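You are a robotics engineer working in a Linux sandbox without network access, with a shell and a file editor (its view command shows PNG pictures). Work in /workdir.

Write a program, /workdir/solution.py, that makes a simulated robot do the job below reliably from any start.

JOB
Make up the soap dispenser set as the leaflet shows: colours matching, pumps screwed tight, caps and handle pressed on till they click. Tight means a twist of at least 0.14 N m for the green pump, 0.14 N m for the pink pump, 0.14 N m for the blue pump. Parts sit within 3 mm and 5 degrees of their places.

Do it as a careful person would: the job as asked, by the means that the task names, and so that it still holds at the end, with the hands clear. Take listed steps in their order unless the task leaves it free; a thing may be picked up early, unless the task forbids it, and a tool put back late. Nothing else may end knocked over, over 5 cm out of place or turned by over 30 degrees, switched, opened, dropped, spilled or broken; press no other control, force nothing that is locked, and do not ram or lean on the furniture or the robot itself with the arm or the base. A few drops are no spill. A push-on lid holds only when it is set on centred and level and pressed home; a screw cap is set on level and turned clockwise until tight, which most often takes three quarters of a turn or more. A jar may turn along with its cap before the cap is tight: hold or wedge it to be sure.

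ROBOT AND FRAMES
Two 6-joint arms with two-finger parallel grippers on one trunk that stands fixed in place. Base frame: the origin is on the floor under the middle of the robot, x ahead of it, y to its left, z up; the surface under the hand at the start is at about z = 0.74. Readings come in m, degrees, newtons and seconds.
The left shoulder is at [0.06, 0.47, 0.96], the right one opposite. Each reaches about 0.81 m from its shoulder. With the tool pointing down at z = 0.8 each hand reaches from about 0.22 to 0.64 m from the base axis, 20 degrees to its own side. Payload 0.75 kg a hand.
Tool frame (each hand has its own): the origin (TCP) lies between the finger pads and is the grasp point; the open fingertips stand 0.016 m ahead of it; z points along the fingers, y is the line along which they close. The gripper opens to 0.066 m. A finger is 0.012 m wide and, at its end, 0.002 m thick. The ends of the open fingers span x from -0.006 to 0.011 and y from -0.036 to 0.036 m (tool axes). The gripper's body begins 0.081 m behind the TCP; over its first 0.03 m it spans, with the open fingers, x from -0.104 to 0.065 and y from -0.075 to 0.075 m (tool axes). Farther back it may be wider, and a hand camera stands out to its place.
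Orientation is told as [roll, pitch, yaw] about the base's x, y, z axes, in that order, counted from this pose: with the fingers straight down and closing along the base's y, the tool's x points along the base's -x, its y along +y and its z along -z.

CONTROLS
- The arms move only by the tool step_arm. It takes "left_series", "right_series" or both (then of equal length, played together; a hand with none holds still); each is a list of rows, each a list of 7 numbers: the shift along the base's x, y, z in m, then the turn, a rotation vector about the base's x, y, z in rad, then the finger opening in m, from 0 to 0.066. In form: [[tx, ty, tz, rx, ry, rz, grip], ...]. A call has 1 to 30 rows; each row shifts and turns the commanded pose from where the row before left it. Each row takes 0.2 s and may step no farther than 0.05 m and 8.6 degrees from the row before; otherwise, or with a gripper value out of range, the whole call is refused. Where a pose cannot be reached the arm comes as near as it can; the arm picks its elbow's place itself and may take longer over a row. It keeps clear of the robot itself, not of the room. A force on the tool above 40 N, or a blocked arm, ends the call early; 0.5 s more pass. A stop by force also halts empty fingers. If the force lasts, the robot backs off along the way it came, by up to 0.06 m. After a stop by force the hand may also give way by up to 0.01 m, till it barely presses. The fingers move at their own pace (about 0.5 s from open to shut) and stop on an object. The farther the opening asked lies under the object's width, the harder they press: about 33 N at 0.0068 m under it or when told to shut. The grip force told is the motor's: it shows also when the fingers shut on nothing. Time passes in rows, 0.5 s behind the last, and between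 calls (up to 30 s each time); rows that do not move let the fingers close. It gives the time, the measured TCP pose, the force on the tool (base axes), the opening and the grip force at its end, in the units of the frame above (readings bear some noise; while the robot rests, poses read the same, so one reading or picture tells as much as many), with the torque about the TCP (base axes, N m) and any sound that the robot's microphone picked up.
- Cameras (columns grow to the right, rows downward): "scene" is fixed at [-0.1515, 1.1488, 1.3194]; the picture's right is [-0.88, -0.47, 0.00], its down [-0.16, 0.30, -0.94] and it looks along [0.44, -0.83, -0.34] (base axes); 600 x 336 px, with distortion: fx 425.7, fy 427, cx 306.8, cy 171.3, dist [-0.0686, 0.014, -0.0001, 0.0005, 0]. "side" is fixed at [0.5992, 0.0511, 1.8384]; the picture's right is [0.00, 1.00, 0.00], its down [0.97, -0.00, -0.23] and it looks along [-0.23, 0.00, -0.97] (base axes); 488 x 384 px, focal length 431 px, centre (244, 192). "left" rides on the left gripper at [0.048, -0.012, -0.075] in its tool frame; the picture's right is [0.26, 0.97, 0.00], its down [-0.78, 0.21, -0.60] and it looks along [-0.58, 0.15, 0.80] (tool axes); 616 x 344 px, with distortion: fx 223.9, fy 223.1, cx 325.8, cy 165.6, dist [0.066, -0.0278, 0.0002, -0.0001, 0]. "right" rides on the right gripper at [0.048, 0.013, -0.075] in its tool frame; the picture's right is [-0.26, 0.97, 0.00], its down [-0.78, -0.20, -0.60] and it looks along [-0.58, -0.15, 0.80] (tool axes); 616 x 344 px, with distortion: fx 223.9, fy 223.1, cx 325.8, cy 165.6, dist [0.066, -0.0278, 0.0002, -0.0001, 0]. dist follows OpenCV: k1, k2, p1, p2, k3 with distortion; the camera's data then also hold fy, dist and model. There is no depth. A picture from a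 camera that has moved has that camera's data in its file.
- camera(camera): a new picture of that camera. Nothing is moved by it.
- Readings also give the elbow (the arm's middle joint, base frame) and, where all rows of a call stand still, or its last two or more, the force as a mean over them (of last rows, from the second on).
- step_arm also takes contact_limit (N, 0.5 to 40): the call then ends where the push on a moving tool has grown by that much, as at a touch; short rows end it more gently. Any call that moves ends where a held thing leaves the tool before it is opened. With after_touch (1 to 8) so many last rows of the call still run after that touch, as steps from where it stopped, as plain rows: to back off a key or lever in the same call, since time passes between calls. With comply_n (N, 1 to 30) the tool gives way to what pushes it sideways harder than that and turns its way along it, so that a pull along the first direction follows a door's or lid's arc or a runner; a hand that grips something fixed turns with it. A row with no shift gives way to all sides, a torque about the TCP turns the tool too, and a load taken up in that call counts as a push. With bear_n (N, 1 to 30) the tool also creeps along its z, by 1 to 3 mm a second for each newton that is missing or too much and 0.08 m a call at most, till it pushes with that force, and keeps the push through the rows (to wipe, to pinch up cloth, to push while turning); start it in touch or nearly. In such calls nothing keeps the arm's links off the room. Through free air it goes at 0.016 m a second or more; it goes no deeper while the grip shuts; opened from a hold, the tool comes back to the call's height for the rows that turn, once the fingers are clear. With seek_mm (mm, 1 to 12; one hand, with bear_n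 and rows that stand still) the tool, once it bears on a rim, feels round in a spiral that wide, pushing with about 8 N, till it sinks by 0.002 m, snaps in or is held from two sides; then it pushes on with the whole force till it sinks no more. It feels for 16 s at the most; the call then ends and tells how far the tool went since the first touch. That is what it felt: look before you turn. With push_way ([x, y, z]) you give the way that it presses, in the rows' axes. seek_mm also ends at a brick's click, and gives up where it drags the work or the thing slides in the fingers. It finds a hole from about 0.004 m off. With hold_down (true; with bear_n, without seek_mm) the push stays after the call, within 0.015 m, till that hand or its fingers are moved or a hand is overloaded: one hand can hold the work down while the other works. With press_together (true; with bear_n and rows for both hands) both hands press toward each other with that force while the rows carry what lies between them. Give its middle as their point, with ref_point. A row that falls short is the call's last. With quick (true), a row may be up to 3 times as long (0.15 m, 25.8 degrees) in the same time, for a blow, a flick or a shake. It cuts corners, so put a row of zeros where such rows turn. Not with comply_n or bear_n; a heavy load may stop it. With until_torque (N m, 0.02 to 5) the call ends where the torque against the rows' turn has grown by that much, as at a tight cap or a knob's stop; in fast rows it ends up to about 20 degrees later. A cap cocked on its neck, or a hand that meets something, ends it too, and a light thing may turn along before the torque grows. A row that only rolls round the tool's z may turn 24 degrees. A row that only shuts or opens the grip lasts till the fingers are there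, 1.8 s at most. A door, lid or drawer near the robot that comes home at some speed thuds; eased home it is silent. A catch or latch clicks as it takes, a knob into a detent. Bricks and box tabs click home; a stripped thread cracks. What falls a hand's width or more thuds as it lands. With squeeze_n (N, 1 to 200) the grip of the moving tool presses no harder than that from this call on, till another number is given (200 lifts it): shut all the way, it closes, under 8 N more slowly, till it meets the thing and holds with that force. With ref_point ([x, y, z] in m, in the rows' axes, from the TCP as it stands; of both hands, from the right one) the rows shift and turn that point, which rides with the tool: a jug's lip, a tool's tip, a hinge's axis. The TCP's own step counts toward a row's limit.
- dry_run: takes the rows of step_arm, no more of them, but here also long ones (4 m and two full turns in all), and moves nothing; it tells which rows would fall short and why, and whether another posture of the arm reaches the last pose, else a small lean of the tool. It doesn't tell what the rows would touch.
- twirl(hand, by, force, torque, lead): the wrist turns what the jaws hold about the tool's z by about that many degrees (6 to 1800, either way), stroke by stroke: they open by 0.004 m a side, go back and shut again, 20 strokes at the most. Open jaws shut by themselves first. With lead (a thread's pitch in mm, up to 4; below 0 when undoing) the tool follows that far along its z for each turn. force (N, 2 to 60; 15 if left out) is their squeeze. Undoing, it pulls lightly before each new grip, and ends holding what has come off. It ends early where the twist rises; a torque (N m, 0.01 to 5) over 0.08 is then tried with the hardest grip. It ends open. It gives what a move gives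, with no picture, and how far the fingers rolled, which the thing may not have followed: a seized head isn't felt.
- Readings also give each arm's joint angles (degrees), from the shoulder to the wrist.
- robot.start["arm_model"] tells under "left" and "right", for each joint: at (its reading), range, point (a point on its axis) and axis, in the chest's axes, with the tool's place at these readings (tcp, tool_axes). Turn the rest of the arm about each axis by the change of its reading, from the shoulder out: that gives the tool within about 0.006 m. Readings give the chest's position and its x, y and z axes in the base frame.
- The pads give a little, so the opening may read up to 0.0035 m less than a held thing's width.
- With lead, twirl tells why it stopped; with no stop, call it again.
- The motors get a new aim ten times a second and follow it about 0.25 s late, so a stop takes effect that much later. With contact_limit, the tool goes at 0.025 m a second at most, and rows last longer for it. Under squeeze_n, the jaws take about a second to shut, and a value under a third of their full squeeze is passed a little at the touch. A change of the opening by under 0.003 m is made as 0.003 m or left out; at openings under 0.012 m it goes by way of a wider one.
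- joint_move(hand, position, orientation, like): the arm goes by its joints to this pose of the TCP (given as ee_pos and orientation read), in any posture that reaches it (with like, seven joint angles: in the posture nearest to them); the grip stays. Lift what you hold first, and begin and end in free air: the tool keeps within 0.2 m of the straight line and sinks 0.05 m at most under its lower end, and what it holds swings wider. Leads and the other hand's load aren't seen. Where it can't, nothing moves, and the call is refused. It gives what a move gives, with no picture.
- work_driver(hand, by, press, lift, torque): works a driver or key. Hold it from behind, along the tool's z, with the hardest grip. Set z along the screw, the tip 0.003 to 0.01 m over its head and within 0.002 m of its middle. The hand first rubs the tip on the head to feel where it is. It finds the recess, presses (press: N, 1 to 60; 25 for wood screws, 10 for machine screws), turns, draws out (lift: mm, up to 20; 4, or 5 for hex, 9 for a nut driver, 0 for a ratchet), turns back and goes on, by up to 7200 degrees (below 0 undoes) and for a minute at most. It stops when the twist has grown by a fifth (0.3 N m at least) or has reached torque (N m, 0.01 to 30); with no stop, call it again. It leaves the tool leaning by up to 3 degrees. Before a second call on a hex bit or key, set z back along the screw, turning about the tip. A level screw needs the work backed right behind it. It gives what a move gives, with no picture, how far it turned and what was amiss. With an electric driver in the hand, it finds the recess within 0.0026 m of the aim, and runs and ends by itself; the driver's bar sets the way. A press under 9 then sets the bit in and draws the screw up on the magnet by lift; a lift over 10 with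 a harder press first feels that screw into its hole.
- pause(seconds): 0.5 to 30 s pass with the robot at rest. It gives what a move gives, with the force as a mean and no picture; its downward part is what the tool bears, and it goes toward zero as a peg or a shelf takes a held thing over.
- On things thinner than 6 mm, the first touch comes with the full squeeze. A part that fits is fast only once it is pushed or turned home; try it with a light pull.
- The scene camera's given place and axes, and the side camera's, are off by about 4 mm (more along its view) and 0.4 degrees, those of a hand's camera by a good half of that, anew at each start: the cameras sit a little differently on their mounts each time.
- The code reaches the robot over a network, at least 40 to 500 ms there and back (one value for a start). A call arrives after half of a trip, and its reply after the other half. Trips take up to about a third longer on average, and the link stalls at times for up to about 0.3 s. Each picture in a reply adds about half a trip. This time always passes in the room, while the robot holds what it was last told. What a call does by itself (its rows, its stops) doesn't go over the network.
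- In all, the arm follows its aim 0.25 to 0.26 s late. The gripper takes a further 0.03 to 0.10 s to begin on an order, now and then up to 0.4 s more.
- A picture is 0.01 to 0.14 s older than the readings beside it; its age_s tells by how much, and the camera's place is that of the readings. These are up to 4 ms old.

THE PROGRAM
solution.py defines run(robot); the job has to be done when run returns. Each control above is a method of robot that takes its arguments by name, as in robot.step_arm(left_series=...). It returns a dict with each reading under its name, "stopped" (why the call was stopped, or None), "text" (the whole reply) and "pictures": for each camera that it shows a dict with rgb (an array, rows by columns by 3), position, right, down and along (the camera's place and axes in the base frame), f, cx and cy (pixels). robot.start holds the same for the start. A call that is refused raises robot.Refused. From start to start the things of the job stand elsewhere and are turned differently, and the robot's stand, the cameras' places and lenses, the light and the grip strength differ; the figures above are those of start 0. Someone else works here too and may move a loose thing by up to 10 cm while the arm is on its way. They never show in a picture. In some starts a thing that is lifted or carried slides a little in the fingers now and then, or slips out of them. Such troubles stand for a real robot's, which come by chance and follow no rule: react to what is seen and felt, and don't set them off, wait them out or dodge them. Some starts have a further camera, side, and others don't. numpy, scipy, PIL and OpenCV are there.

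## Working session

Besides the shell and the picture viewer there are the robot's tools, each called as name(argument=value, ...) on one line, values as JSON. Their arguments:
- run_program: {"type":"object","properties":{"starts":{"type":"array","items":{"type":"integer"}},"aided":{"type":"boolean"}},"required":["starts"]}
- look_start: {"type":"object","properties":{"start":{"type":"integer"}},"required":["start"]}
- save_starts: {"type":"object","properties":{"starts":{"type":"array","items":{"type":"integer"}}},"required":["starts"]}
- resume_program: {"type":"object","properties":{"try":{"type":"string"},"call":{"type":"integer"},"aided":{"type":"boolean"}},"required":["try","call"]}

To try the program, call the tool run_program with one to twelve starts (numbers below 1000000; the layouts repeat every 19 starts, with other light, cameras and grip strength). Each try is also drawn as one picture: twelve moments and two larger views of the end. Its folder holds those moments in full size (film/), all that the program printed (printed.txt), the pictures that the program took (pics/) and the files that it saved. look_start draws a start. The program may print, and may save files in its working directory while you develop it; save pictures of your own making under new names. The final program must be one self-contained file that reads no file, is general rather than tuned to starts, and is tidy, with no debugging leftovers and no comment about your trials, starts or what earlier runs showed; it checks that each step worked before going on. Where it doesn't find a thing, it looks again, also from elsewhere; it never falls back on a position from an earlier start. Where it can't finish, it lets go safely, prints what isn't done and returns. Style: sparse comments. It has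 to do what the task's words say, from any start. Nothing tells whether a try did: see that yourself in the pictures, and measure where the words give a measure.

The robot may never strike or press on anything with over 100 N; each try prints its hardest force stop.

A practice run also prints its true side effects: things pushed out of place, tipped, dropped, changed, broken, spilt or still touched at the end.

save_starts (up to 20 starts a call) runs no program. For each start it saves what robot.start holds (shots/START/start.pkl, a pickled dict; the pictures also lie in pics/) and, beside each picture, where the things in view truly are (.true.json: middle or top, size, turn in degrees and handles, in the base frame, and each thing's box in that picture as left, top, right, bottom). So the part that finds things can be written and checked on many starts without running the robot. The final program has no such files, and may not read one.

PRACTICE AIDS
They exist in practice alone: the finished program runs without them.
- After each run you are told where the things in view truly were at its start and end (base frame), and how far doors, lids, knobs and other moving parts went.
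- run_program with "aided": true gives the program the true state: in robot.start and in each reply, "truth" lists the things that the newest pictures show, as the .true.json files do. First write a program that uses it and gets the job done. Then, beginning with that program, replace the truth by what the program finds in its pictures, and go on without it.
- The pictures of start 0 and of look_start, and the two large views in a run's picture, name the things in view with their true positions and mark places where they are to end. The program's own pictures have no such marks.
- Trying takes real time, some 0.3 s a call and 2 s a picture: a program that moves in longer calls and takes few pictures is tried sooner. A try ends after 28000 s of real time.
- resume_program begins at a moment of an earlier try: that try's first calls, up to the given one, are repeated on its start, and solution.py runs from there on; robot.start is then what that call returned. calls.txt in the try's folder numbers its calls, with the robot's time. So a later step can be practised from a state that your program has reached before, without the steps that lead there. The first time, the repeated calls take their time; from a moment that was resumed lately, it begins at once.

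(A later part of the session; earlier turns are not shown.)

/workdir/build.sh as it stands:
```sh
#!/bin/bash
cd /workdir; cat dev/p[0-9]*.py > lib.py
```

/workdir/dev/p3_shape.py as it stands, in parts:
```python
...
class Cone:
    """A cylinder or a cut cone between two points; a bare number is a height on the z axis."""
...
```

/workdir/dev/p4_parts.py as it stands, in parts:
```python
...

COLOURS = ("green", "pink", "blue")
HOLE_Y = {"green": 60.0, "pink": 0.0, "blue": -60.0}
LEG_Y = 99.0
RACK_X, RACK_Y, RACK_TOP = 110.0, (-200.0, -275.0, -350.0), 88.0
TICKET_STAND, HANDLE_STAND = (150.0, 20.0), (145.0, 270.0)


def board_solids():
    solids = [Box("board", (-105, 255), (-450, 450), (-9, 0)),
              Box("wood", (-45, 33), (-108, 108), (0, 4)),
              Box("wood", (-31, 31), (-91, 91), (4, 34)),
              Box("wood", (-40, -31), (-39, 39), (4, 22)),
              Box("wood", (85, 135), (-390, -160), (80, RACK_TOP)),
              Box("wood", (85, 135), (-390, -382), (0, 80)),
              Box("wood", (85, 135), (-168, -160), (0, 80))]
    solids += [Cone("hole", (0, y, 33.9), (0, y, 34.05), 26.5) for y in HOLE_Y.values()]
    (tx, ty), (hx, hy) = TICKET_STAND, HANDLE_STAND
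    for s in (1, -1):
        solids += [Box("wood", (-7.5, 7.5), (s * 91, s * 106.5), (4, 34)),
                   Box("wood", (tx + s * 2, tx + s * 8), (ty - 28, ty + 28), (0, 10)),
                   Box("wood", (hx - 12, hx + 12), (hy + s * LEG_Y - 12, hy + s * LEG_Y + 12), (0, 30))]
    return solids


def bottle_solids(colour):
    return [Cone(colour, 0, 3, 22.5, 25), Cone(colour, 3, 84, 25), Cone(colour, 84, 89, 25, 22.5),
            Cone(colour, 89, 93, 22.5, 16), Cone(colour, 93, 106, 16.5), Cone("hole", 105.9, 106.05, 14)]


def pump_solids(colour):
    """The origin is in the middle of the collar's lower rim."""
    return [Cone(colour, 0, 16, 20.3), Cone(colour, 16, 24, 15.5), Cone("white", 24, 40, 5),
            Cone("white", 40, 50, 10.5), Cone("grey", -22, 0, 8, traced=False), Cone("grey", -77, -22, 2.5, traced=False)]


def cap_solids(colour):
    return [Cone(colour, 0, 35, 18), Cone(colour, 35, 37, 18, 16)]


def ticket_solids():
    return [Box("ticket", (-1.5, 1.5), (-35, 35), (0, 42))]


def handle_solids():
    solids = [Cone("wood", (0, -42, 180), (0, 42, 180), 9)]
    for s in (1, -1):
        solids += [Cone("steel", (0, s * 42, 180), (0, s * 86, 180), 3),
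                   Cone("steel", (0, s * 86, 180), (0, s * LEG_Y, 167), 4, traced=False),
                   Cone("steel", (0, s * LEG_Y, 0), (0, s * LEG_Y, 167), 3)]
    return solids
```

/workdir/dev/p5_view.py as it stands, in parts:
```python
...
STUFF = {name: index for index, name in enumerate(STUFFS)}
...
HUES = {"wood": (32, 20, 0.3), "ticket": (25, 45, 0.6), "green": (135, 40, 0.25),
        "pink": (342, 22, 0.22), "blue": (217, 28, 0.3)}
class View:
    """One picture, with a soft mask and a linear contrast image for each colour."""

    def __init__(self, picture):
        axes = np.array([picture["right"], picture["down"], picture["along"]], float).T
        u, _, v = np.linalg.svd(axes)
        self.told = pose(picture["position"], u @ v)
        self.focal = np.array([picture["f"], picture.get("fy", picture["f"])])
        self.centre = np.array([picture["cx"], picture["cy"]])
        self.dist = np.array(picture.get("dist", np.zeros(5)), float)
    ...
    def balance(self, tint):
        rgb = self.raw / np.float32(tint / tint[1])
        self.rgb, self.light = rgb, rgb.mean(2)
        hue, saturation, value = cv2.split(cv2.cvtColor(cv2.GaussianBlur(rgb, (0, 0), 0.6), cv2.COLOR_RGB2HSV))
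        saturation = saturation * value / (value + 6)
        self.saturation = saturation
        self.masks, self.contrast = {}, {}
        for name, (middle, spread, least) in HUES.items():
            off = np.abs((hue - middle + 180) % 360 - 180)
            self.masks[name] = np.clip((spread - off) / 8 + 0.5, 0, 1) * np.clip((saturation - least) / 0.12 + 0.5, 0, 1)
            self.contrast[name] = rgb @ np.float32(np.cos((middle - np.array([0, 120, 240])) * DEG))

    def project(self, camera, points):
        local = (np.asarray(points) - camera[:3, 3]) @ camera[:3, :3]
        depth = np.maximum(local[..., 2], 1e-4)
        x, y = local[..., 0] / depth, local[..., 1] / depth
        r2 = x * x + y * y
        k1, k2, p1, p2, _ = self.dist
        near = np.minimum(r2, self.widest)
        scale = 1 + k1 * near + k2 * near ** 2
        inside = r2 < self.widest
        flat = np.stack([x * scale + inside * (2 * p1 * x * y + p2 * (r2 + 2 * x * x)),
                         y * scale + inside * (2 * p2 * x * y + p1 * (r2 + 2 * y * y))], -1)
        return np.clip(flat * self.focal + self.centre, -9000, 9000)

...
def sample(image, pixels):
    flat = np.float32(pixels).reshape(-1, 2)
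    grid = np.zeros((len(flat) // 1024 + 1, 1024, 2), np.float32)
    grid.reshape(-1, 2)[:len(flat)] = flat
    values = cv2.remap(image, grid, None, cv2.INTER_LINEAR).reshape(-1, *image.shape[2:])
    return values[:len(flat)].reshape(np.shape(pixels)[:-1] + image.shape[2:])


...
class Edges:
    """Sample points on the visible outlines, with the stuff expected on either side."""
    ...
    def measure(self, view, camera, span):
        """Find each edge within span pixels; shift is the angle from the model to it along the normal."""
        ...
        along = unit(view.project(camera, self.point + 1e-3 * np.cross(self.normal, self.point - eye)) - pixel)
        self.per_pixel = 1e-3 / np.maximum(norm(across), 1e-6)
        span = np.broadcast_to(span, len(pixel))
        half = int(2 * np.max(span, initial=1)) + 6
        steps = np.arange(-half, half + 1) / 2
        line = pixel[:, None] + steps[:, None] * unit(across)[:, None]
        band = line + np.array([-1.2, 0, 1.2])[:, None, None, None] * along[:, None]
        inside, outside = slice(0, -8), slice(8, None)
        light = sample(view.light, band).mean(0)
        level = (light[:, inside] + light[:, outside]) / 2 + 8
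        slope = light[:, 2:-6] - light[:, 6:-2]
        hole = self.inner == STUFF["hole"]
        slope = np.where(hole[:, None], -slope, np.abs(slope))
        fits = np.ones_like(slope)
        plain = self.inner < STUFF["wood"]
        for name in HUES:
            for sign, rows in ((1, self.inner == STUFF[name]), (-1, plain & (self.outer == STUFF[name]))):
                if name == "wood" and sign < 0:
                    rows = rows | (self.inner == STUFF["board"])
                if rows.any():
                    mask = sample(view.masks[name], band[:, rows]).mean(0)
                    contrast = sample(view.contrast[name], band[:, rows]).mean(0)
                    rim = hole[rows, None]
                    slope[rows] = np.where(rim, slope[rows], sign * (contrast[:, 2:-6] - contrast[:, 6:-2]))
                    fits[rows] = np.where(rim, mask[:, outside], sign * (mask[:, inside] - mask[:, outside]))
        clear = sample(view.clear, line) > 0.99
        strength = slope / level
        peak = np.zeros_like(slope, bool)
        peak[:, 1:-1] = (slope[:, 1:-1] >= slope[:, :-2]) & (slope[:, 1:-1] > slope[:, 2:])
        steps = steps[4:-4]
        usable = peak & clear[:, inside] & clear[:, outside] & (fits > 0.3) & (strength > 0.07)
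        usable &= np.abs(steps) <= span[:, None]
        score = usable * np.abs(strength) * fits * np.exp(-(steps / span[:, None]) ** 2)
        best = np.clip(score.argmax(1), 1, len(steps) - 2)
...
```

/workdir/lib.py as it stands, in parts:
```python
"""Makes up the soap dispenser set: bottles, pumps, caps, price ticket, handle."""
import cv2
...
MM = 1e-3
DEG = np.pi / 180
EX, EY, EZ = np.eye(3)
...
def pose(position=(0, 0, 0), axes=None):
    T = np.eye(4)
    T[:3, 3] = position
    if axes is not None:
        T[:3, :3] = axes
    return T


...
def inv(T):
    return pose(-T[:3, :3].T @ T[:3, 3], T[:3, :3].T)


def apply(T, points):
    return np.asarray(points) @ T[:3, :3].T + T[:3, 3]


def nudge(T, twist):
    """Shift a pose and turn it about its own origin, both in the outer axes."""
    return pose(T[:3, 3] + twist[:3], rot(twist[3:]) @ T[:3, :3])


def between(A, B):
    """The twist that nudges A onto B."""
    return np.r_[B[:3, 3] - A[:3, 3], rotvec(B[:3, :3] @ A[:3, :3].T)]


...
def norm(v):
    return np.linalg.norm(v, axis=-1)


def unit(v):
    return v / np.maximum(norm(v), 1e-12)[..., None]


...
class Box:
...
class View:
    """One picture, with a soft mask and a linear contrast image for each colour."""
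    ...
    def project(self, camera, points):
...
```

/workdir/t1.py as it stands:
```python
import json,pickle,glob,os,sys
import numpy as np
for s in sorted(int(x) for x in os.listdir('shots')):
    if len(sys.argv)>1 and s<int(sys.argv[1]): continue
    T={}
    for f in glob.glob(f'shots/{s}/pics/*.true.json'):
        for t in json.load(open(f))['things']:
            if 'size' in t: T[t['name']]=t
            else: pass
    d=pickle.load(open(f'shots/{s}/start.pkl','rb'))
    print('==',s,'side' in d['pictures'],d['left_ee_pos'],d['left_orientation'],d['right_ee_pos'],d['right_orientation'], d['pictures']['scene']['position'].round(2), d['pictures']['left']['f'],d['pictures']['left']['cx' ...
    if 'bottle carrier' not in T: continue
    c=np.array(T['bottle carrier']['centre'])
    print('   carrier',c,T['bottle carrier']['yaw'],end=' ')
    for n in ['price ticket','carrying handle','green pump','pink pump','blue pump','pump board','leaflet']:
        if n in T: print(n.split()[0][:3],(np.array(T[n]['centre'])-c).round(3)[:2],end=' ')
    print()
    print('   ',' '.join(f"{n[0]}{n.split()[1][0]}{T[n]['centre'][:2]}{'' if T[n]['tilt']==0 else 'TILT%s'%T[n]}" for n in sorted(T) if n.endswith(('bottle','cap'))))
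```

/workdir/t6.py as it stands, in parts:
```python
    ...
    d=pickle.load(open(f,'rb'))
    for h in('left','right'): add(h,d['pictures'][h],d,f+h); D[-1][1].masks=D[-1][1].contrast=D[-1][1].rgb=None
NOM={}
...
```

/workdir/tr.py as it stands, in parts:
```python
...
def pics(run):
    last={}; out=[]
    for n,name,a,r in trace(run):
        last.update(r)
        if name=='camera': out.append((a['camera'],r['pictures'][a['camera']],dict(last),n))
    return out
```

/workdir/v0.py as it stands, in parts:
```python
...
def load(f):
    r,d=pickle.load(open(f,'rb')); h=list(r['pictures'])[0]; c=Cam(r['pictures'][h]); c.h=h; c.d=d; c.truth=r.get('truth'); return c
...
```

```bash
cd /workdir; python3 t6.py | sed -n '1,2p;10,15p;19,22p'; python3 t1.py 20 | grep -v carrier | cut -c1-170 | grep -E "False|TILT"; python3 t1.py 20 | grep -A2 -E "== (20|27) " | cut -c1-150; python3 -c "
import pickle,glob
print({(p['f'],p['cx'],p['rgb'].shape) for f in glob.glob('shots/*/start.pkl') for k,p in pickle.load(open(f,'rb'))['pictures'].items() if k in('left','right')})"
cat > t7.py <<'E'
from lib import *; from tr import *
NOM,OFF,G=pickle.load(open('mounts.pkl','rb'))
PARTS=[[(8,-.3,15),(-.6,-.3,15),(8.3,1.8,17.4),(-.6,1.8,17),(-24.5,6.2,-51),(-26,7,-62),(-26,28,-62),(18.3,22,-31),(18.3,4,-31),(15,28,-62)],
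 [(18+11*np.cos(a),y,-50+12*np.sin(a)) for a in np.linspace(-1.5,1.5,9) for y in(6,29.5)],
 [(x,y,z) for x in(-24,21) for y in(7,29) for z in(-57,-76)]]
ims=[]
for h,p,d,_ in [pics('runs/007_start1')[i] for i in(0,1,2,3,5,7)]:
    v=View(p); cam=nudge(NOM[h],OFF['shots/1/start.pkl'+h]); im=np.clip(p['rgb'][:,:,::-1]*1.6,0,255).astype(np.uint8).copy()
    for s in(1,-1):
        for P in PARTS:
            u=v.project(cam,(np.array(P)*MM+[0,d[h+'_width']/2,0])*[1,s,1]); cv2.polylines(im,[cv2.convexHull(np.int32(u.round()))],True,(0,255,255))
    ims.append(im)
cv2.imwrite('m1.png',np.vstack([np.hstack(ims[i*3:i*3+3]) for i in range(2)]))
E
python3 t7.py
```

```text
left [ 47.52 -12.49 -75.42] [-543.54 -418.25 1264.18] [0.46 0.52 0.16 1.12 1.18 0.8 ]
right [ 47.83  12.64 -75.28] [-448.06 -582.17 1759.38] [0.34 0.4  0.16 1.13 1.05 0.92]
3 0.07599475979804993
[[  8.02  -0.26  14.87]
 [ -0.57  -0.34  14.81]
 [-24.22   6.09 -51.29]
 [  8.32   1.61  17.31]
 [ 18.42  21.39 -31.38]]
[ 0.01  0.04  0.01 -0.64  0.   -0.39]
[1.63 1.32 2.35 1.3  1.08 2.  ]
[4.12 4.04 5.99 3.61 2.89 8.45]
    bb[0.395, 0.184] bc[0.42, -0.413] gb[0.306, 0.549]TILT{'name': 'green bottle', 'centre': [0.306, 0.549, 0.765], 'size': [0.05, 0.05, 0.106], 'yaw': -175.0, 'tilt': 90
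    bb[0.395, 0.184] bc[0.42, -0.413] gb[0.306, 0.549]TILT{'name': 'green bottle', 'centre': [0.306, 0.549, 0.765], 'size': [0.05, 0.05, 0.106], 'yaw': -175.0, 'tilt': 90
    bb[0.395, 0.184] bc[0.42, -0.413] gb[0.306, 0.549]TILT{'name': 'green bottle', 'centre': [0.306, 0.549, 0.765], 'size': [0.05, 0.05, 0.106], 'yaw': -175.0, 'tilt': 90
== 20 True [0.3455, 0.0742, 1.0362] [1.1, 0.8, -0.3] [0.3593, -0.2139, 1.038] [-0.8, 0.9, 0.2] [ 0.17 -0.87  1.25] 223.9 325.8
   carrier [ 0.354 -0.07   0.766] -90.0 pri [0.156 0.02 ] car [0.151 0.27 ] gre [ 0.116 -0.2  ] pin [ 0.116 -0.275] blu [ 0.116 -0.35 ] pum [0.081 0. 
    bb[0.435, 0.323] bc[0.572, -0.27] gb[0.492, 0.031] gc[0.301, -0.262] pb[0.32, 0.145] pc[0.378, -0.448]
--
== 27 True [0.3606, 0.2115, 1.0379] [0.9, 0.9, -0.3] [0.2767, -0.0811, 1.0744] [-1.0, 0.6, 0.4] [ 0.2  -0.88  1.16] 223.9 325.8
   carrier [0.354 0.03  0.766] -90.0 pri [0.156 0.02 ] car [0.151 0.27 ] gre [ 0.116 -0.2  ] pin [ 0.116 -0.275] blu [ 0.116 -0.35 ] pum [0.081 0.   ]
    bb[0.395, 0.184] bc[0.42, -0.413] gb[0.306, 0.549]TILT{'name': 'green bottle', 'centre': [0.306, 0.549, 0.765], 'size': [0.05, 0.05, 0.106], 'yaw'
{(223.9, 325.8, (344, 616, 3))}
```

View /workdir/m1.png

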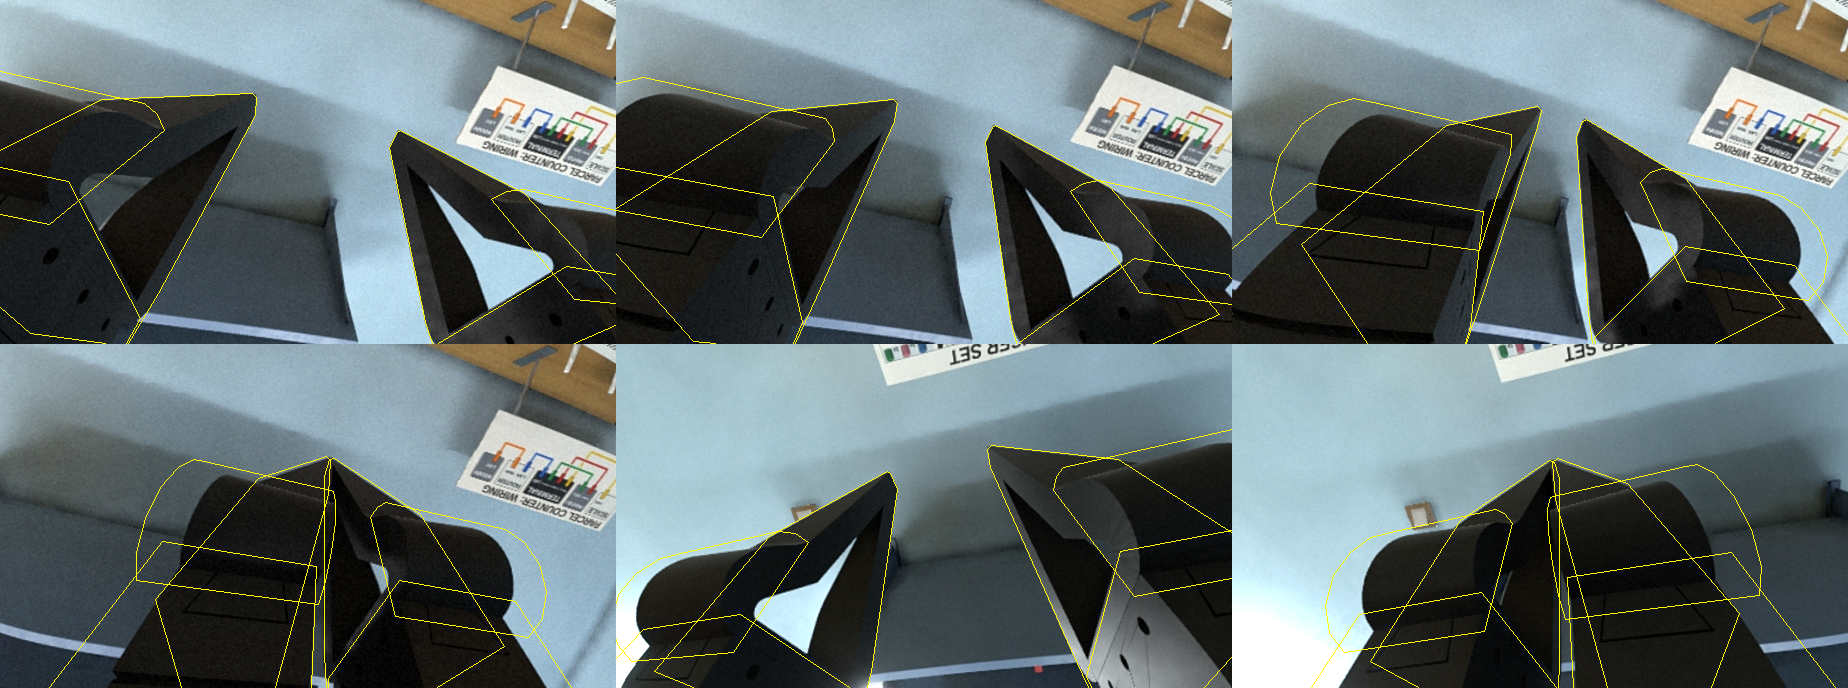

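```bash
cd /workdir; cat >> dev/p4_parts.py <<'E'


# One finger in tool axes, y counted from the pad: three convex pieces, and three straight edges.
FINGER = [np.array(piece) * MM for piece in (
    [(8, -0.3, 15), (-0.6, -0.3, 15), (8.3, 1.7, 17.3), (-0.6, 1.7, 17), (-24.3, 6.1, -51), (-26, 7, -62),
     (-26, 27, -62), (18.4, 21.4, -31), (18.4, 4, -31), (15, 27, -62)],
    [(15 + 11.5 * np.cos(a), y, -50 + 12 * np.sin(a)) for a in np.linspace(-1.5, 1.5, 7) for y in (6, 27)],
    [(x, y, z) for x in (-24, 18.5) for y in (7, 27) for z in (-57, -76)])]
FINGER_EDGES = [((8.02, -0.26, 14.87), (-0.57, -0.34, 14.81), np.linspace(0.25, 0.75, 4)),
                ((-0.57, -0.34, 14.81), (-24.22, 6.09, -51.29), np.linspace(0.05, 0.85, 24)),
                ((8.32, 1.61, 17.31), (18.42, 21.39, -31.38), np.linspace(0.05, 0.7, 16))]
E
python3 - <<'E'
s=open('/workdir/dev/p5_view.py').read()
s=s.replace('''    def project(self, camera, points):''','''    def hide(self, camera, points):
        hull = cv2.convexHull(np.int32(np.round(self.project(camera, points))))
        cv2.fillConvexPoly(self.clear, hull, 0)
        cv2.polylines(self.clear, [hull], True, 0, 4)

    def hide_fingers(self, mount, width):
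        for piece in FINGER:
            for side in (1, -1):
                self.hide(mount, (piece + EY * width / 2) * (1, side, 1))

    def project(self, camera, points):''')
open('/workdir/dev/p5_view.py','w').write(s)
E
./build.sh; cat > viz.py <<'E'
from lib import *
def overlay(v,cam,placed,sc=2,crop=None,span=3,label=''):
    e=Edges(v,cam,placed); e.measure(v,cam,span)
    g=110/np.percentile(v.raw,70)
    im=cv2.resize(np.clip(v.raw[:,:,::-1]*g,0,255).astype(np.uint8),None,fx=sc,fy=sc,interpolation=cv2.INTER_CUBIC)
    for u,f,s in zip((v.project(cam,e.point)+.5)*sc-.5,e.found,e.shift/e.per_pixel):
        cv2.circle(im,(int(round(u[0])),int(round(u[1]))),1 if sc>1.4 else 0,(0,0,255) if not f else (0,255,255) if abs(s)<1 else (255,0,255),-1)
    if crop: im=im[int(crop[1]*sc):int(crop[3]*sc),int(crop[0]*sc):int(crop[2]*sc)].copy()
    cv2.putText(im,label,(3,14),0,.5,(255,255,255)); return im
def sheet(ims,cols,out='m1.png'):
    ims=list(ims)
    while len(ims)%cols: ims.append(ims[0]*0)
    cv2.imwrite(out,np.vstack([np.hstack(ims[i:i+cols]) for i in range(0,len(ims),cols)]))
E
cat > t8.py <<'E'
from viz import *; from tr import *
import glob,json
NOM,OFF,G=pickle.load(open('mounts.pkl','rb'))
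def truth(s):
    T={}
    for f in glob.glob(f'shots/{s}/pics/*.true.json'):
        for t in json.load(open(f))['things']: T[t['name']]=t
    c=np.array(T['price ticket']['centre'][:2])-[.15,.02]; placed=[]
    def add(kind,solids,xy,z):
        for i,so in enumerate(solids): placed.append(((kind,i),so,pose([*xy[:2],z])@so.place))
    add('board',board_solids(),c,.749)
    for col in COLOURS:
        add('bottle',bottle_solids(col),T[col+' bottle']['centre'],.749); add('cap',cap_solids(col),T[col+' cap']['centre'],.749); add('pump',pump_solids(col),T[col+' pump']['centre'],.749+RACK_TOP*MM)
    add('ticket',ticket_solids(),T['price ticket']['centre'],.749); add('handle',handle_solids(),T['carrying handle']['centre'],.749)
    return placed
D=[]
def add(s,h,p,d):
    v=View(p); mount=nudge(NOM[h],OFF[f'shots/{s}/start.pkl'+h]); v.hide_fingers(mount,d[h+'_width']); v.rgb=v.saturation=None
    D.append(dict(s=s,h=h,v=v,d=d,mount=mount,cam=v.told@inv(NOM[h])@mount,cam0=v.told@inv(NOM[h])@mount,placed=truth(s)))
for h,p,d,_ in pics('runs/007_start1')[13:]: add(1,h,p,d)
for s in(2,11):
    for i in range(1,41):
        r,d=pickle.load(open(f'runs/005_start{s}/p{i:03d}.pkl','rb')); h=list(r['pictures'])[0]; add(s,h,r['pictures'][h],d)
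PRI=np.diag([1/.01**2]*3+[1/.04**2]*3)
def camJ(e,cam):
    r=e.point-cam[:3,3]; d=norm(r)[:,None]; return -np.c_[e.normal,np.cross(r,e.normal)]/d/e.per_pixel[:,None],d[:,0]
def weights(e,span): d=e.shift/e.per_pixel; return d,e.found/(1+(d/(span/3))**2)**2
if os.path.exists('cams.pkl'):
    for x,c in zip(D,pickle.load(open('cams.pkl','rb'))): x['cam']=c['cam']
    spans=(4,3)
else: spans=(25,20,16,12,8,6,4,3)
for x in D:
    for span in spans:
        e=Edges(x['v'],x['cam'],x['placed']); e.measure(x['v'],x['cam'],span); J,_=camJ(e,x['cam']); d,w=weights(e,span*2); w/=span**2
        for k in range(4):
            dx=np.linalg.solve(J.T@(J*w[:,None])+PRI,J.T@(w*d)-PRI@between(x['cam0'],x['cam'])); w=e.found/(1+((d-J@dx)/(span/3))**2)**2/span**2
        x['cam']=nudge(x['cam'],dx)
keys=sorted({k for k,_,_ in D[0]['placed']}); sol={k:s for k,s,_ in D[0]['placed']}
n=6*len(keys); H=np.diag([1/(.05 if k==('board',0) else 2)**2 for k in keys for _ in range(6)]); b=np.zeros(n); SP=float(sys.argv[1])
for x in D:
    e=Edges(x['v'],x['cam'],x['placed']); e.measure(x['v'],x['cam'],SP); Jc,dist=camJ(e,x['cam']); d,w=weights(e,SP*1.3); J=np.zeros((len(d),n))
    x['q']=(len(d),e.found.mean(),np.median(abs(d[e.found]))); x['H']=Jc.T@(Jc*w[:,None])
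    for i,(k,so,T) in enumerate(x['placed']):
        m=e.solid==i
        if not m.any(): continue
        p=apply(inv(T),e.point[m]); nn=e.normal[m]@T[:3,:3]*(MM/dist[m]/e.per_pixel[m])[:,None]; o=6*keys.index(k)
        if isinstance(so,Box):
            for a in range(3): J[m,o+2*a]=nn[:,a]*(p[:,a]<-so.half[a]+1e-6); J[m,o+2*a+1]=nn[:,a]*(p[:,a]>so.half[a]-1e-6)
        else:
            t=(p[:,2]/so.half+1)/2; rr=(unit(p[:,:2])*nn[:,:2]).sum(1)
            J[m,o:o+6]=np.c_[nn[:,2]*(1-t),nn[:,2]*t,rr*(1-t),rr*t,nn[:,:2]*(k[0] in('board','handle'))]
    A=np.linalg.inv(x['H']+PRI); B=J.T@(Jc*w[:,None]); H+=J.T@(J*w[:,None])-B@A@B.T; b+=J.T@(w*d)-B@A@(Jc.T@(w*d))
dx=np.linalg.solve(H,b).reshape(-1,6); sg=np.sqrt(np.diag(np.linalg.inv(H))).reshape(-1,6)
for k,d,s in zip(keys,dx,sg):
    so=sol[k]; c=so.place[:3,3]/MM
    if isinstance(so,Box): v=np.c_[c-so.half/MM,c+so.half/MM].ravel()
    else: zc=c@so.place[:3,2]; v=np.r_[zc-so.half/MM,zc+so.half/MM,(so.radius-so.taper*so.half)/MM,(so.radius+so.taper*so.half)/MM,c@so.place[:3,:2]]
    print(*k,so.stuff,' '.join('%.1f'%(a+b_) if s_<.8 else '(%.0f)'%a for a,b_,s_ in zip(v,d,s)))
print('bad',[(i,np.round(x['q'],2).tolist()) for i,x in enumerate(D) if x['q'][1]<.6 or x['q'][2]>.7]); print(np.median([x['q'] for x in D],0))
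pickle.dump([{k:(x[k] if k!='v' else x[k].told) for k in x if k!='placed'}|{'d':{k:v for k,v in x['d'].items() if k!='pictures'}} for x in D],open('cams.pkl','wb'))
sheet([overlay(D[i]['v'],D[i]['cam'],D[i]['placed'],2,(160,0,480,180),label=str(i)) for i in map(int,sys.argv[2:])],3)
E
rm -f cams.pkl; time python3 t8.py 5 0 2 3 7 10 13 15 19 21 22 23 26
```

```text
board 0 board -105.1 255.1 -450.0 450.0 -9.0 -0.1
board 1 wood -44.8 33.1 -107.8 107.5 1.2 5.8
board 2 wood -32.5 33.1 -90.9 90.7 (4) 33.9
board 3 wood -42.2 (-31) (-39) (39) (4) (22)
board 4 wood 80.6 139.7 -390.3 -160.1 79.6 88.0
board 5 wood 82.0 (135) (-390) -379.6 2.0 (80)
board 6 wood 80.1 138.4 -169.5 -160.2 1.3 (80)
board 7 hole 33.8 34.1 25.4 25.3 0.2 58.0
board 8 hole 33.7 34.0 25.5 25.4 0.2 -0.0
board 9 hole 33.9 34.1 25.4 25.3 0.2 -58.0
board 10 wood -6.9 7.3 (91) 105.3 (4) 34.4
board 11 wood (152) (158) (-8) (48) (0) (10)
board 12 wood 132.6 158.8 355.8 382.1 -0.3 (30)
board 13 wood -6.8 7.5 -105.1 (-91) (4) 34.4
board 14 wood 141.1 (148) -6.5 46.3 0.2 (10)
board 15 wood 131.7 158.2 158.8 184.5 0.5 (30)
bottle 0 blue 2.1 3.0 23.6 24.5 (0) (0)
bottle 1 blue 3.4 85.2 24.7 24.6 (0) (0)
bottle 2 blue 85.1 90.2 24.6 22.7 (0) (0)
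bottle 3 blue 90.3 (93) 22.6 (16) (0) (0)
bottle 4 blue (93) 105.8 17.5 16.5 (0) (0)
bottle 5 hole 106.2 106.5 13.9 14.0 (0) (0)
cap 0 blue 0.5 34.3 17.7 17.8 (0) (0)
cap 1 blue 34.1 37.2 17.8 15.0 (0) (0)
handle 0 wood -41.8 43.2 8.8 8.7 -0.0 -180.9
handle 1 steel (42) (86) 2.5 2.3 0.8 -180.1
handle 2 steel (-66) (-48) (4) (4) (0) (-188)
handle 3 steel (0) (167) 3.2 2.7 0.3 98.8
handle 4 steel 43.3 (86) 2.4 2.0 0.1 180.4
handle 5 steel (-66) (-48) (4) (4) (0) (188)
handle 6 steel (0) (167) 3.1 2.5 0.0 -98.0
pump 0 blue 0.4 16.8 20.2 20.5 (0) (0)
pump 1 blue (16) 24.0 16.4 15.4 (0) (0)
pump 2 white 24.5 (40) 6.1 5.7 (0) (0)
pump 3 white 39.8 49.5 10.8 10.2 (0) (0)
pump 4 grey (-22) (0) (8) (8) (0) (0)
pump 5 grey (-77) (-22) (2) (2) (0) (0)
ticket 0 ticket -1.2 1.7 -34.8 34.5 1.0 42.1
bad [(0, [325.0, 0.1, 1.0]), (1, [428.0, 0.22, 1.75]), (6, [266.0, 0.73, 0.7]), (10, [575.0, 0.97, 0.73]), (13, [469.0, 0.92, 0.77]), (14, [484.0, 0.93, 0.71]), (16, [494.0, 0.96, 0.81])]
[533.     0.89   0.44]
real	0m31.939s
user	0m33.625s
sys	0m2.447s
```

View /workdir/m1.png

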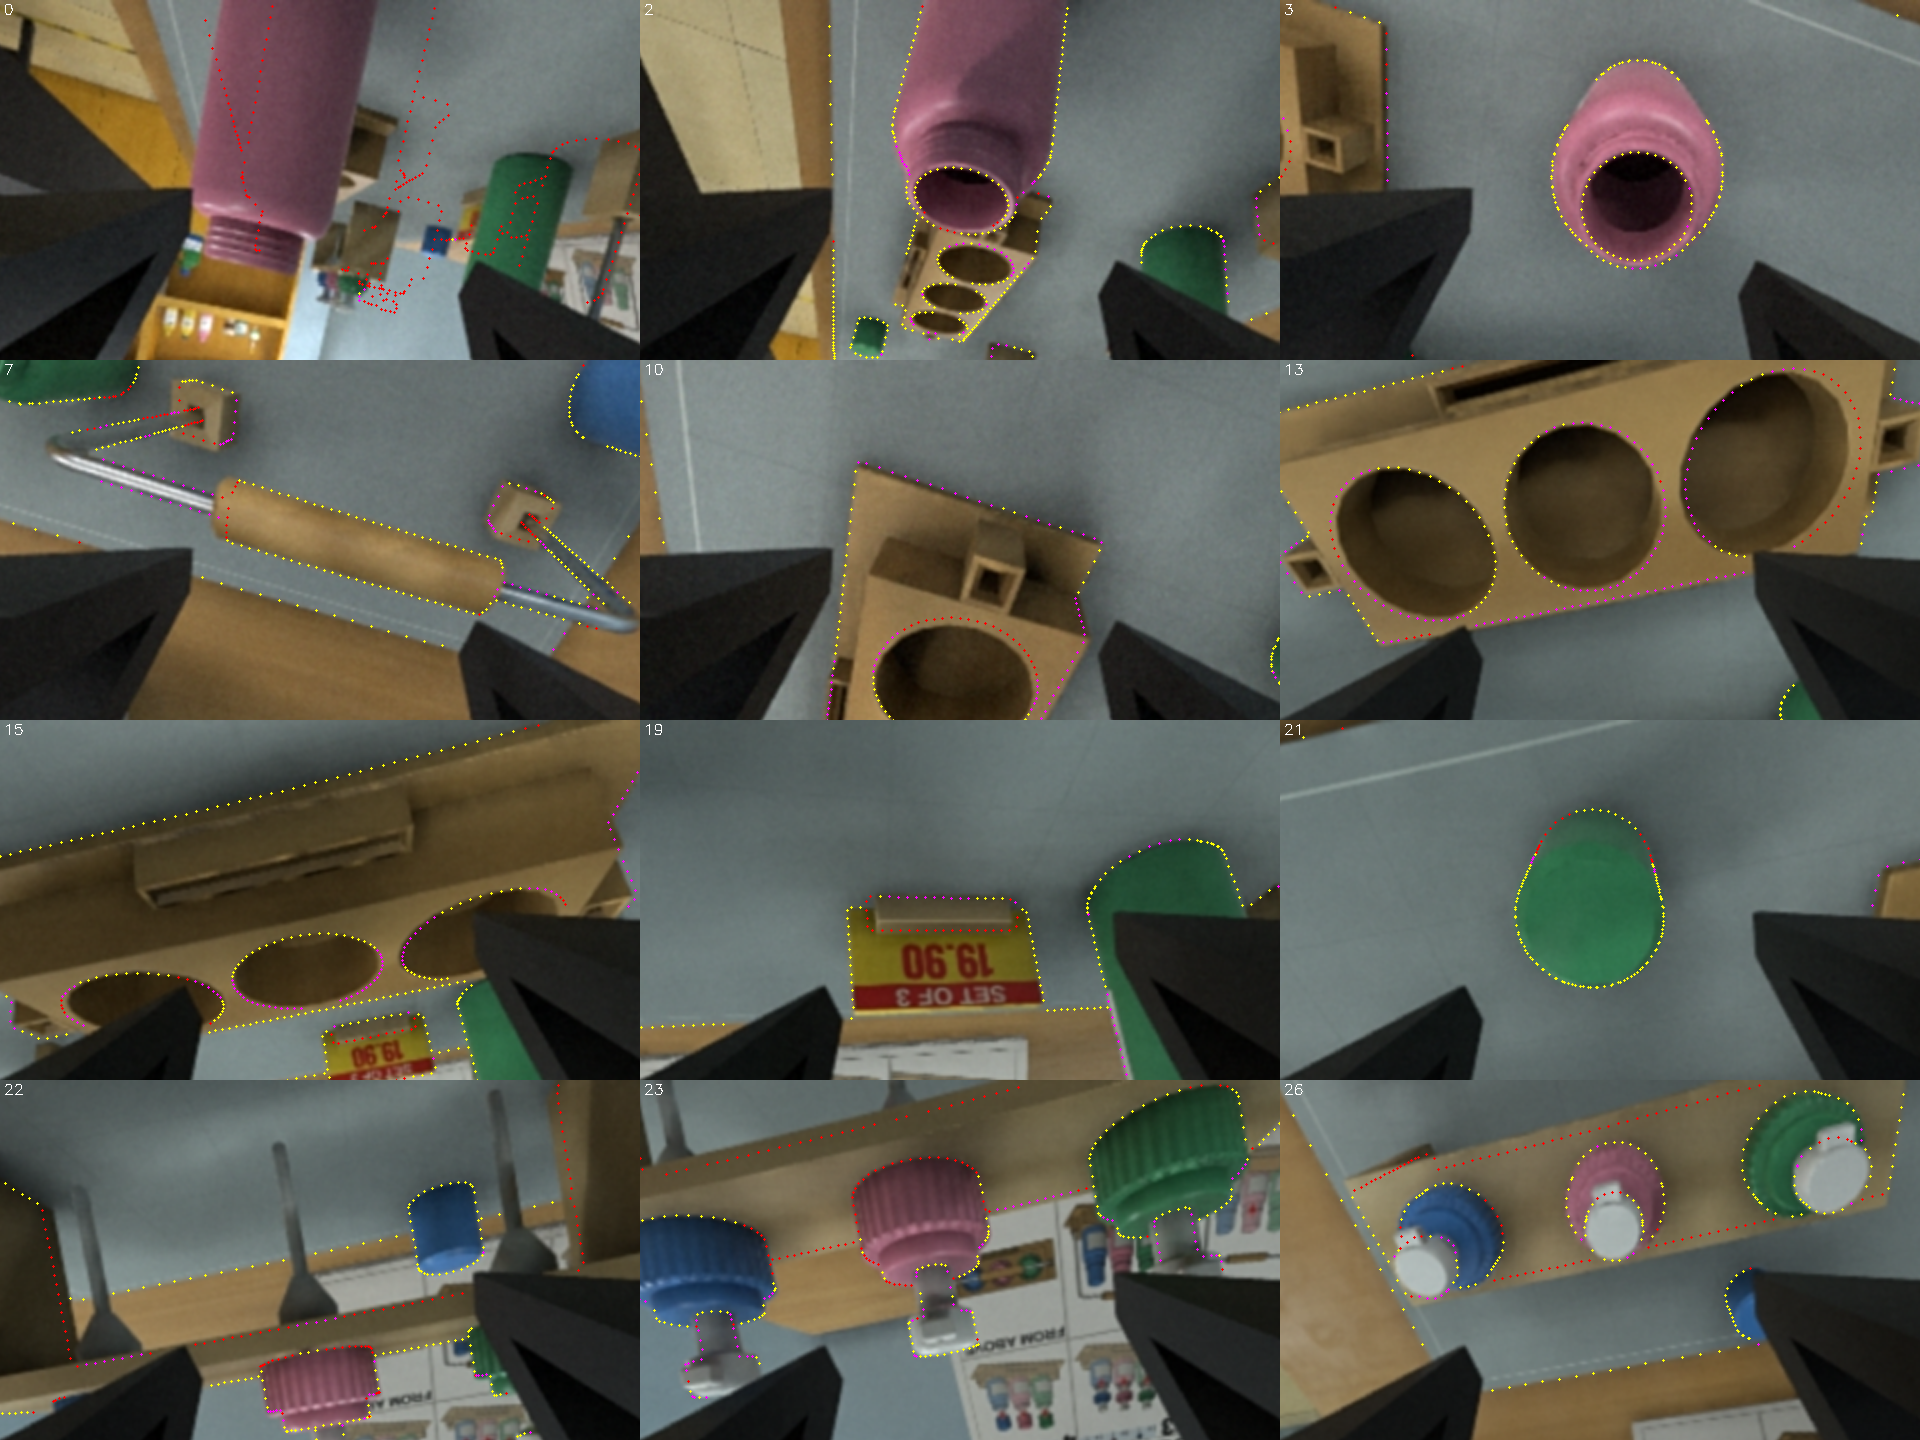

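```bash
cd /workdir; python3 - <<'E'
s=open('/workdir/dev/p4_parts.py').read()
a=s.index('COLOURS ='); b=s.index('# One finger')
s=s[:a]+'''COLOURS = ("green", "pink", "blue")
HOLE_Y = {"green": 58.0, "pink": 0.0, "blue": -58.0}
LEG_Y = 98.3
RACK_X, RACK_Y, RACK_TOP = 110.0, (-200.0, -275.0, -350.0), 88.0
TICKET_STAND, HANDLE_STAND = (150.0, 20.0), (145.0, 270.0)


def board_solids():
    solids = [Box("board", (-105, 255), (-450, 450), (-9, 0)),
              Box("wood", (-44.8, 33), (-107.7, 107.7), (0.5, 6)),
              Box("wood", (-33, 33), (-91, 91), (6, 34)),
              Box("wood", (-42.5, -33), (-39, 39), (6, 22)),
              Box("wood", (80, 140), (-390, -160), (80, RACK_TOP)),
              Box("wood", (80, 140), (-390, -380), (0, 80)),
              Box("wood", (80, 140), (-170, -160), (0, 80))]
    solids += [Cone("hole", (0, y, 33.9), (0, y, 34.05), 25.4) for y in HOLE_Y.values()]
    (tx, ty), (hx, hy) = TICKET_STAND, HANDLE_STAND
    for s in (1, -1):
        solids += [Box("wood", (-7.2, 7.2), (s * 91, s * 105.3), (6, 34)),
                   Box("wood", (tx + s * 2, tx + s * 9), (ty - 25, ty + 25), (0, 8)),
                   Box("wood", (hx - 13, hx + 13), (hy + s * LEG_Y - 13, hy + s * LEG_Y + 13), (0, 30))]
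    return solids


def bottle_solids(colour):
    return [Cone(colour, 0.5, 3, 23, 24.7), Cone(colour, 3, 85, 24.7), Cone(colour, 85, 90, 24.7, 22.7),
            Cone(colour, 90, 93, 22.7, 17), Cone(colour, 93, 106, 16.8), Cone("hole", 105.9, 106.05, 14)]


def pump_solids(colour):
    """The origin is in the middle of the collar's lower rim."""
    return [Cone(colour, 0, 16.8, 20.3), Cone(colour, 16.8, 24, 16, 15.4), Cone("white", 24, 40, 6),
            Cone("white", 40, 49.5, 10.5), Cone("grey", -20, 0, 11, traced=False),
            Cone("grey", -30, -20, 3, 11, traced=False), Cone("grey", -77, -30, 2.5, traced=False)]


def cap_solids(colour):
    return [Cone(colour, 0.3, 34.2, 17.8), Cone(colour, 34.2, 37, 17.8, 15)]


def ticket_solids():
    return [Box("ticket", (-1.5, 1.5), (-34.8, 34.8), (0.3, 42))]


def handle_solids():
    solids = [Cone("wood", (0, -44, 180), (0, 44, 180), 8.8)]
    for s in (1, -1):
        solids += [Cone("steel", (0, s * 44, 180), (0, s * 86, 180), 3),
                   Cone("steel", (0, s * 86, 180), (0, s * LEG_Y, 167), 4, traced=False),
                   Cone("steel", (0, s * LEG_Y, 0), (0, s * LEG_Y, 167), 3)]
    return solids


'''+s[b:]
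open('/workdir/dev/p4_parts.py','w').write(s)
s=open('/workdir/dev/p5_view.py').read()
s=s.replace("self.masks, self.contrast = {}, {}","self.masks = {}").replace('''            self.contrast[name] = rgb @ np.float32(np.cos((middle - np.array([0, 120, 240])) * DEG))
''','').replace("with a soft mask and a linear contrast image for each colour","with a soft mask for each colour")
a=s.index("        light = sample(view.light, band)"); b=s.index("        clear = sample(view.clear, line)")
s=s[:a]+'''        rgb = sample(view.rgb, band).mean(0)
        level = (rgb[:, inside] + rgb[:, outside]).mean(2) / 2 + 8
        change = rgb[:, 6:-2] - rgb[:, 2:-6]
        lighter = change.mean(2)
        hole = self.inner == STUFF["hole"]
        slope = np.where(hole[:, None], lighter, norm(change - 0.6 * lighter[..., None]))
        fits = np.ones_like(slope)
        plain = self.inner < STUFF["wood"]
        for name in HUES:
            for sign, rows in ((1, self.inner == STUFF[name]), (-1, plain & (self.outer == STUFF[name]))):
                if name == "wood" and sign < 0:
                    rows = rows | (self.inner == STUFF["board"])
                if rows.any():
                    mask = sample(view.masks[name], band[:, rows]).mean(0)
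                    fits[rows] = np.where(hole[rows, None], mask[:, outside], sign * (mask[:, inside] - mask[:, outside]))
'''+s[b:]
open('/workdir/dev/p5_view.py','w').write(s)
E
./build.sh; sed -i 's/v.rgb=v.saturation=None/v.saturation=v.light=None/' t8.py; sed -i 's/D\[-1\]\[1\].contrast=//' t6.py; python3 t8.py 4 3 >/dev/null;  python3 t8.py 3 3 | grep -v grey
cat > t9.py <<'E'
from viz import *; from tr import *
C=pickle.load(open('cams.pkl','rb')); P=pics('runs/007_start1')[13:]
print([(between(c['cam0'],c['cam'])*[1e3,1e3,1e3,57,57,57]).round(0) for c in C[:3]])
def rect(i,o,a,b,na,nb,sc=5):
    v=View(P[i][1]); A,B=np.meshgrid(np.arange(na*sc)/sc,np.arange(nb*sc)/sc)
    X=(np.array(o)+A[...,None]*a+B[...,None]*b)*MM+[.36,-.07,.749]; im=np.clip(sample(np.float32(P[i][1]['rgb']),v.project(C[i]['cam'],X))[:,:,::-1]*1.8,0,255).astype(np.uint8).copy()
    for k in range(0,na,5):
        for l in range(0,nb,5): cv2.circle(im,(k*sc,l*sc),1,(255,255,0),-1)
        if k%10==0: cv2.putText(im,'%d'%(np.array(o)@a+k),(k*sc,10),0,.35,(0,255,255))
    for l in range(10,nb,10): cv2.putText(im,'%d'%(np.array(o)@b+l),(0,l*sc+4),0,.35,(0,255,255))
    return im
sheet([rect(14,(-55,-50,22),EY,EX,100,40),rect(12,(-55,-50,22),EY,EX,100,40),rect(18,(-55,-50,22),EY,EX,100,40),rect(15,(-42.5,-50,0),EY,EZ,100,40),rect(10,(-10,75,34),EY,EX,50,20,10),rect(16,(-10,-125,34),EY,EX,50,20,10),
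 rect(22,(110,-295,0),EZ,EY,100,40),rect(7,(125,220,180),EY,EX,100,40),rect(25,(80,-295,137),EX,EY,100,40)],3)
E
python3 t9.py
```

```text
board 0 board -104.9 255.0 -450.0 450.0 -9.0 -0.0
board 1 wood -44.8 32.7 -107.8 107.7 1.1 6.0
board 2 wood -32.7 33.0 -90.9 90.8 (6) 34.1
board 3 wood -42.5 (-33) -39.2 (39) (6) (22)
board 4 wood 80.2 140.2 -390.2 -160.0 80.3 88.2
board 5 wood 80.5 139.7 -390.0 -380.5 0.4 (80)
board 6 wood 80.2 139.6 -169.8 -160.1 0.7 (80)
board 7 hole 34.1 34.3 25.4 25.4 0.1 57.9
board 8 hole 34.0 34.3 25.4 25.4 0.1 -0.1
board 9 hole 34.1 34.3 25.4 25.4 0.1 -58.1
board 10 wood -6.9 7.1 (91) 105.1 (6) 34.5
board 11 wood (152) (159) (-5) (45) (0) (8)
board 12 wood 132.1 158.7 355.2 381.8 -0.1 (30)
board 13 wood -7.1 7.4 -104.7 (-91) (6) 34.2
board 14 wood 140.5 (148) -4.9 44.7 0.2 (8)
board 15 wood 131.7 158.4 158.7 185.2 0.4 (30)
bottle 0 blue 0.9 2.9 22.6 24.5 (0) (0)
bottle 1 blue 3.3 85.4 24.6 24.7 (0) (0)
bottle 2 blue 85.5 90.4 24.6 22.9 (0) (0)
bottle 3 blue 90.4 (93) 22.9 (17) (0) (0)
bottle 4 blue (93) 105.9 17.4 16.5 (0) (0)
bottle 5 hole 106.5 106.7 13.9 14.0 (0) (0)
cap 0 blue 0.1 34.4 17.6 17.9 (0) (0)
cap 1 blue 34.2 37.3 18.0 15.2 (0) (0)
handle 0 wood -43.8 44.1 8.9 8.8 0.2 -180.7
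handle 1 steel (44) (86) 3.0 2.9 0.2 -180.3
handle 2 steel (-72) (-54) (4) (4) (0) (-186)
handle 3 steel (0) (167) 3.4 3.0 0.2 98.4
handle 4 steel 44.6 (86) 2.7 2.8 0.1 180.6
handle 5 steel (-72) (-54) (4) (4) (0) (186)
handle 6 steel (0) (167) 2.8 2.9 0.0 -97.9
pump 0 blue 0.4 17.1 20.3 20.5 (0) (0)
pump 1 blue (17) 24.4 16.5 15.2 (0) (0)
pump 2 white 24.8 (40) 6.2 6.5 (0) (0)
pump 3 white 40.1 49.7 10.6 10.2 (0) (0)
ticket 0 ticket -1.2 1.8 -34.8 34.5 0.9 41.9
bad [(0, [339.0, 0.08, 0.51]), (1, [436.0, 0.23, 1.26]), (6, [269.0, 0.71, 0.74])]
[533.     0.91   0.17]
[array([ 2.,  1.,  4., -1., -1.,  1.]), array([14., -3., -1., -1., -2.,  1.]), array([ 1.,  2.,  0., -3., -0.,  4.])]
```

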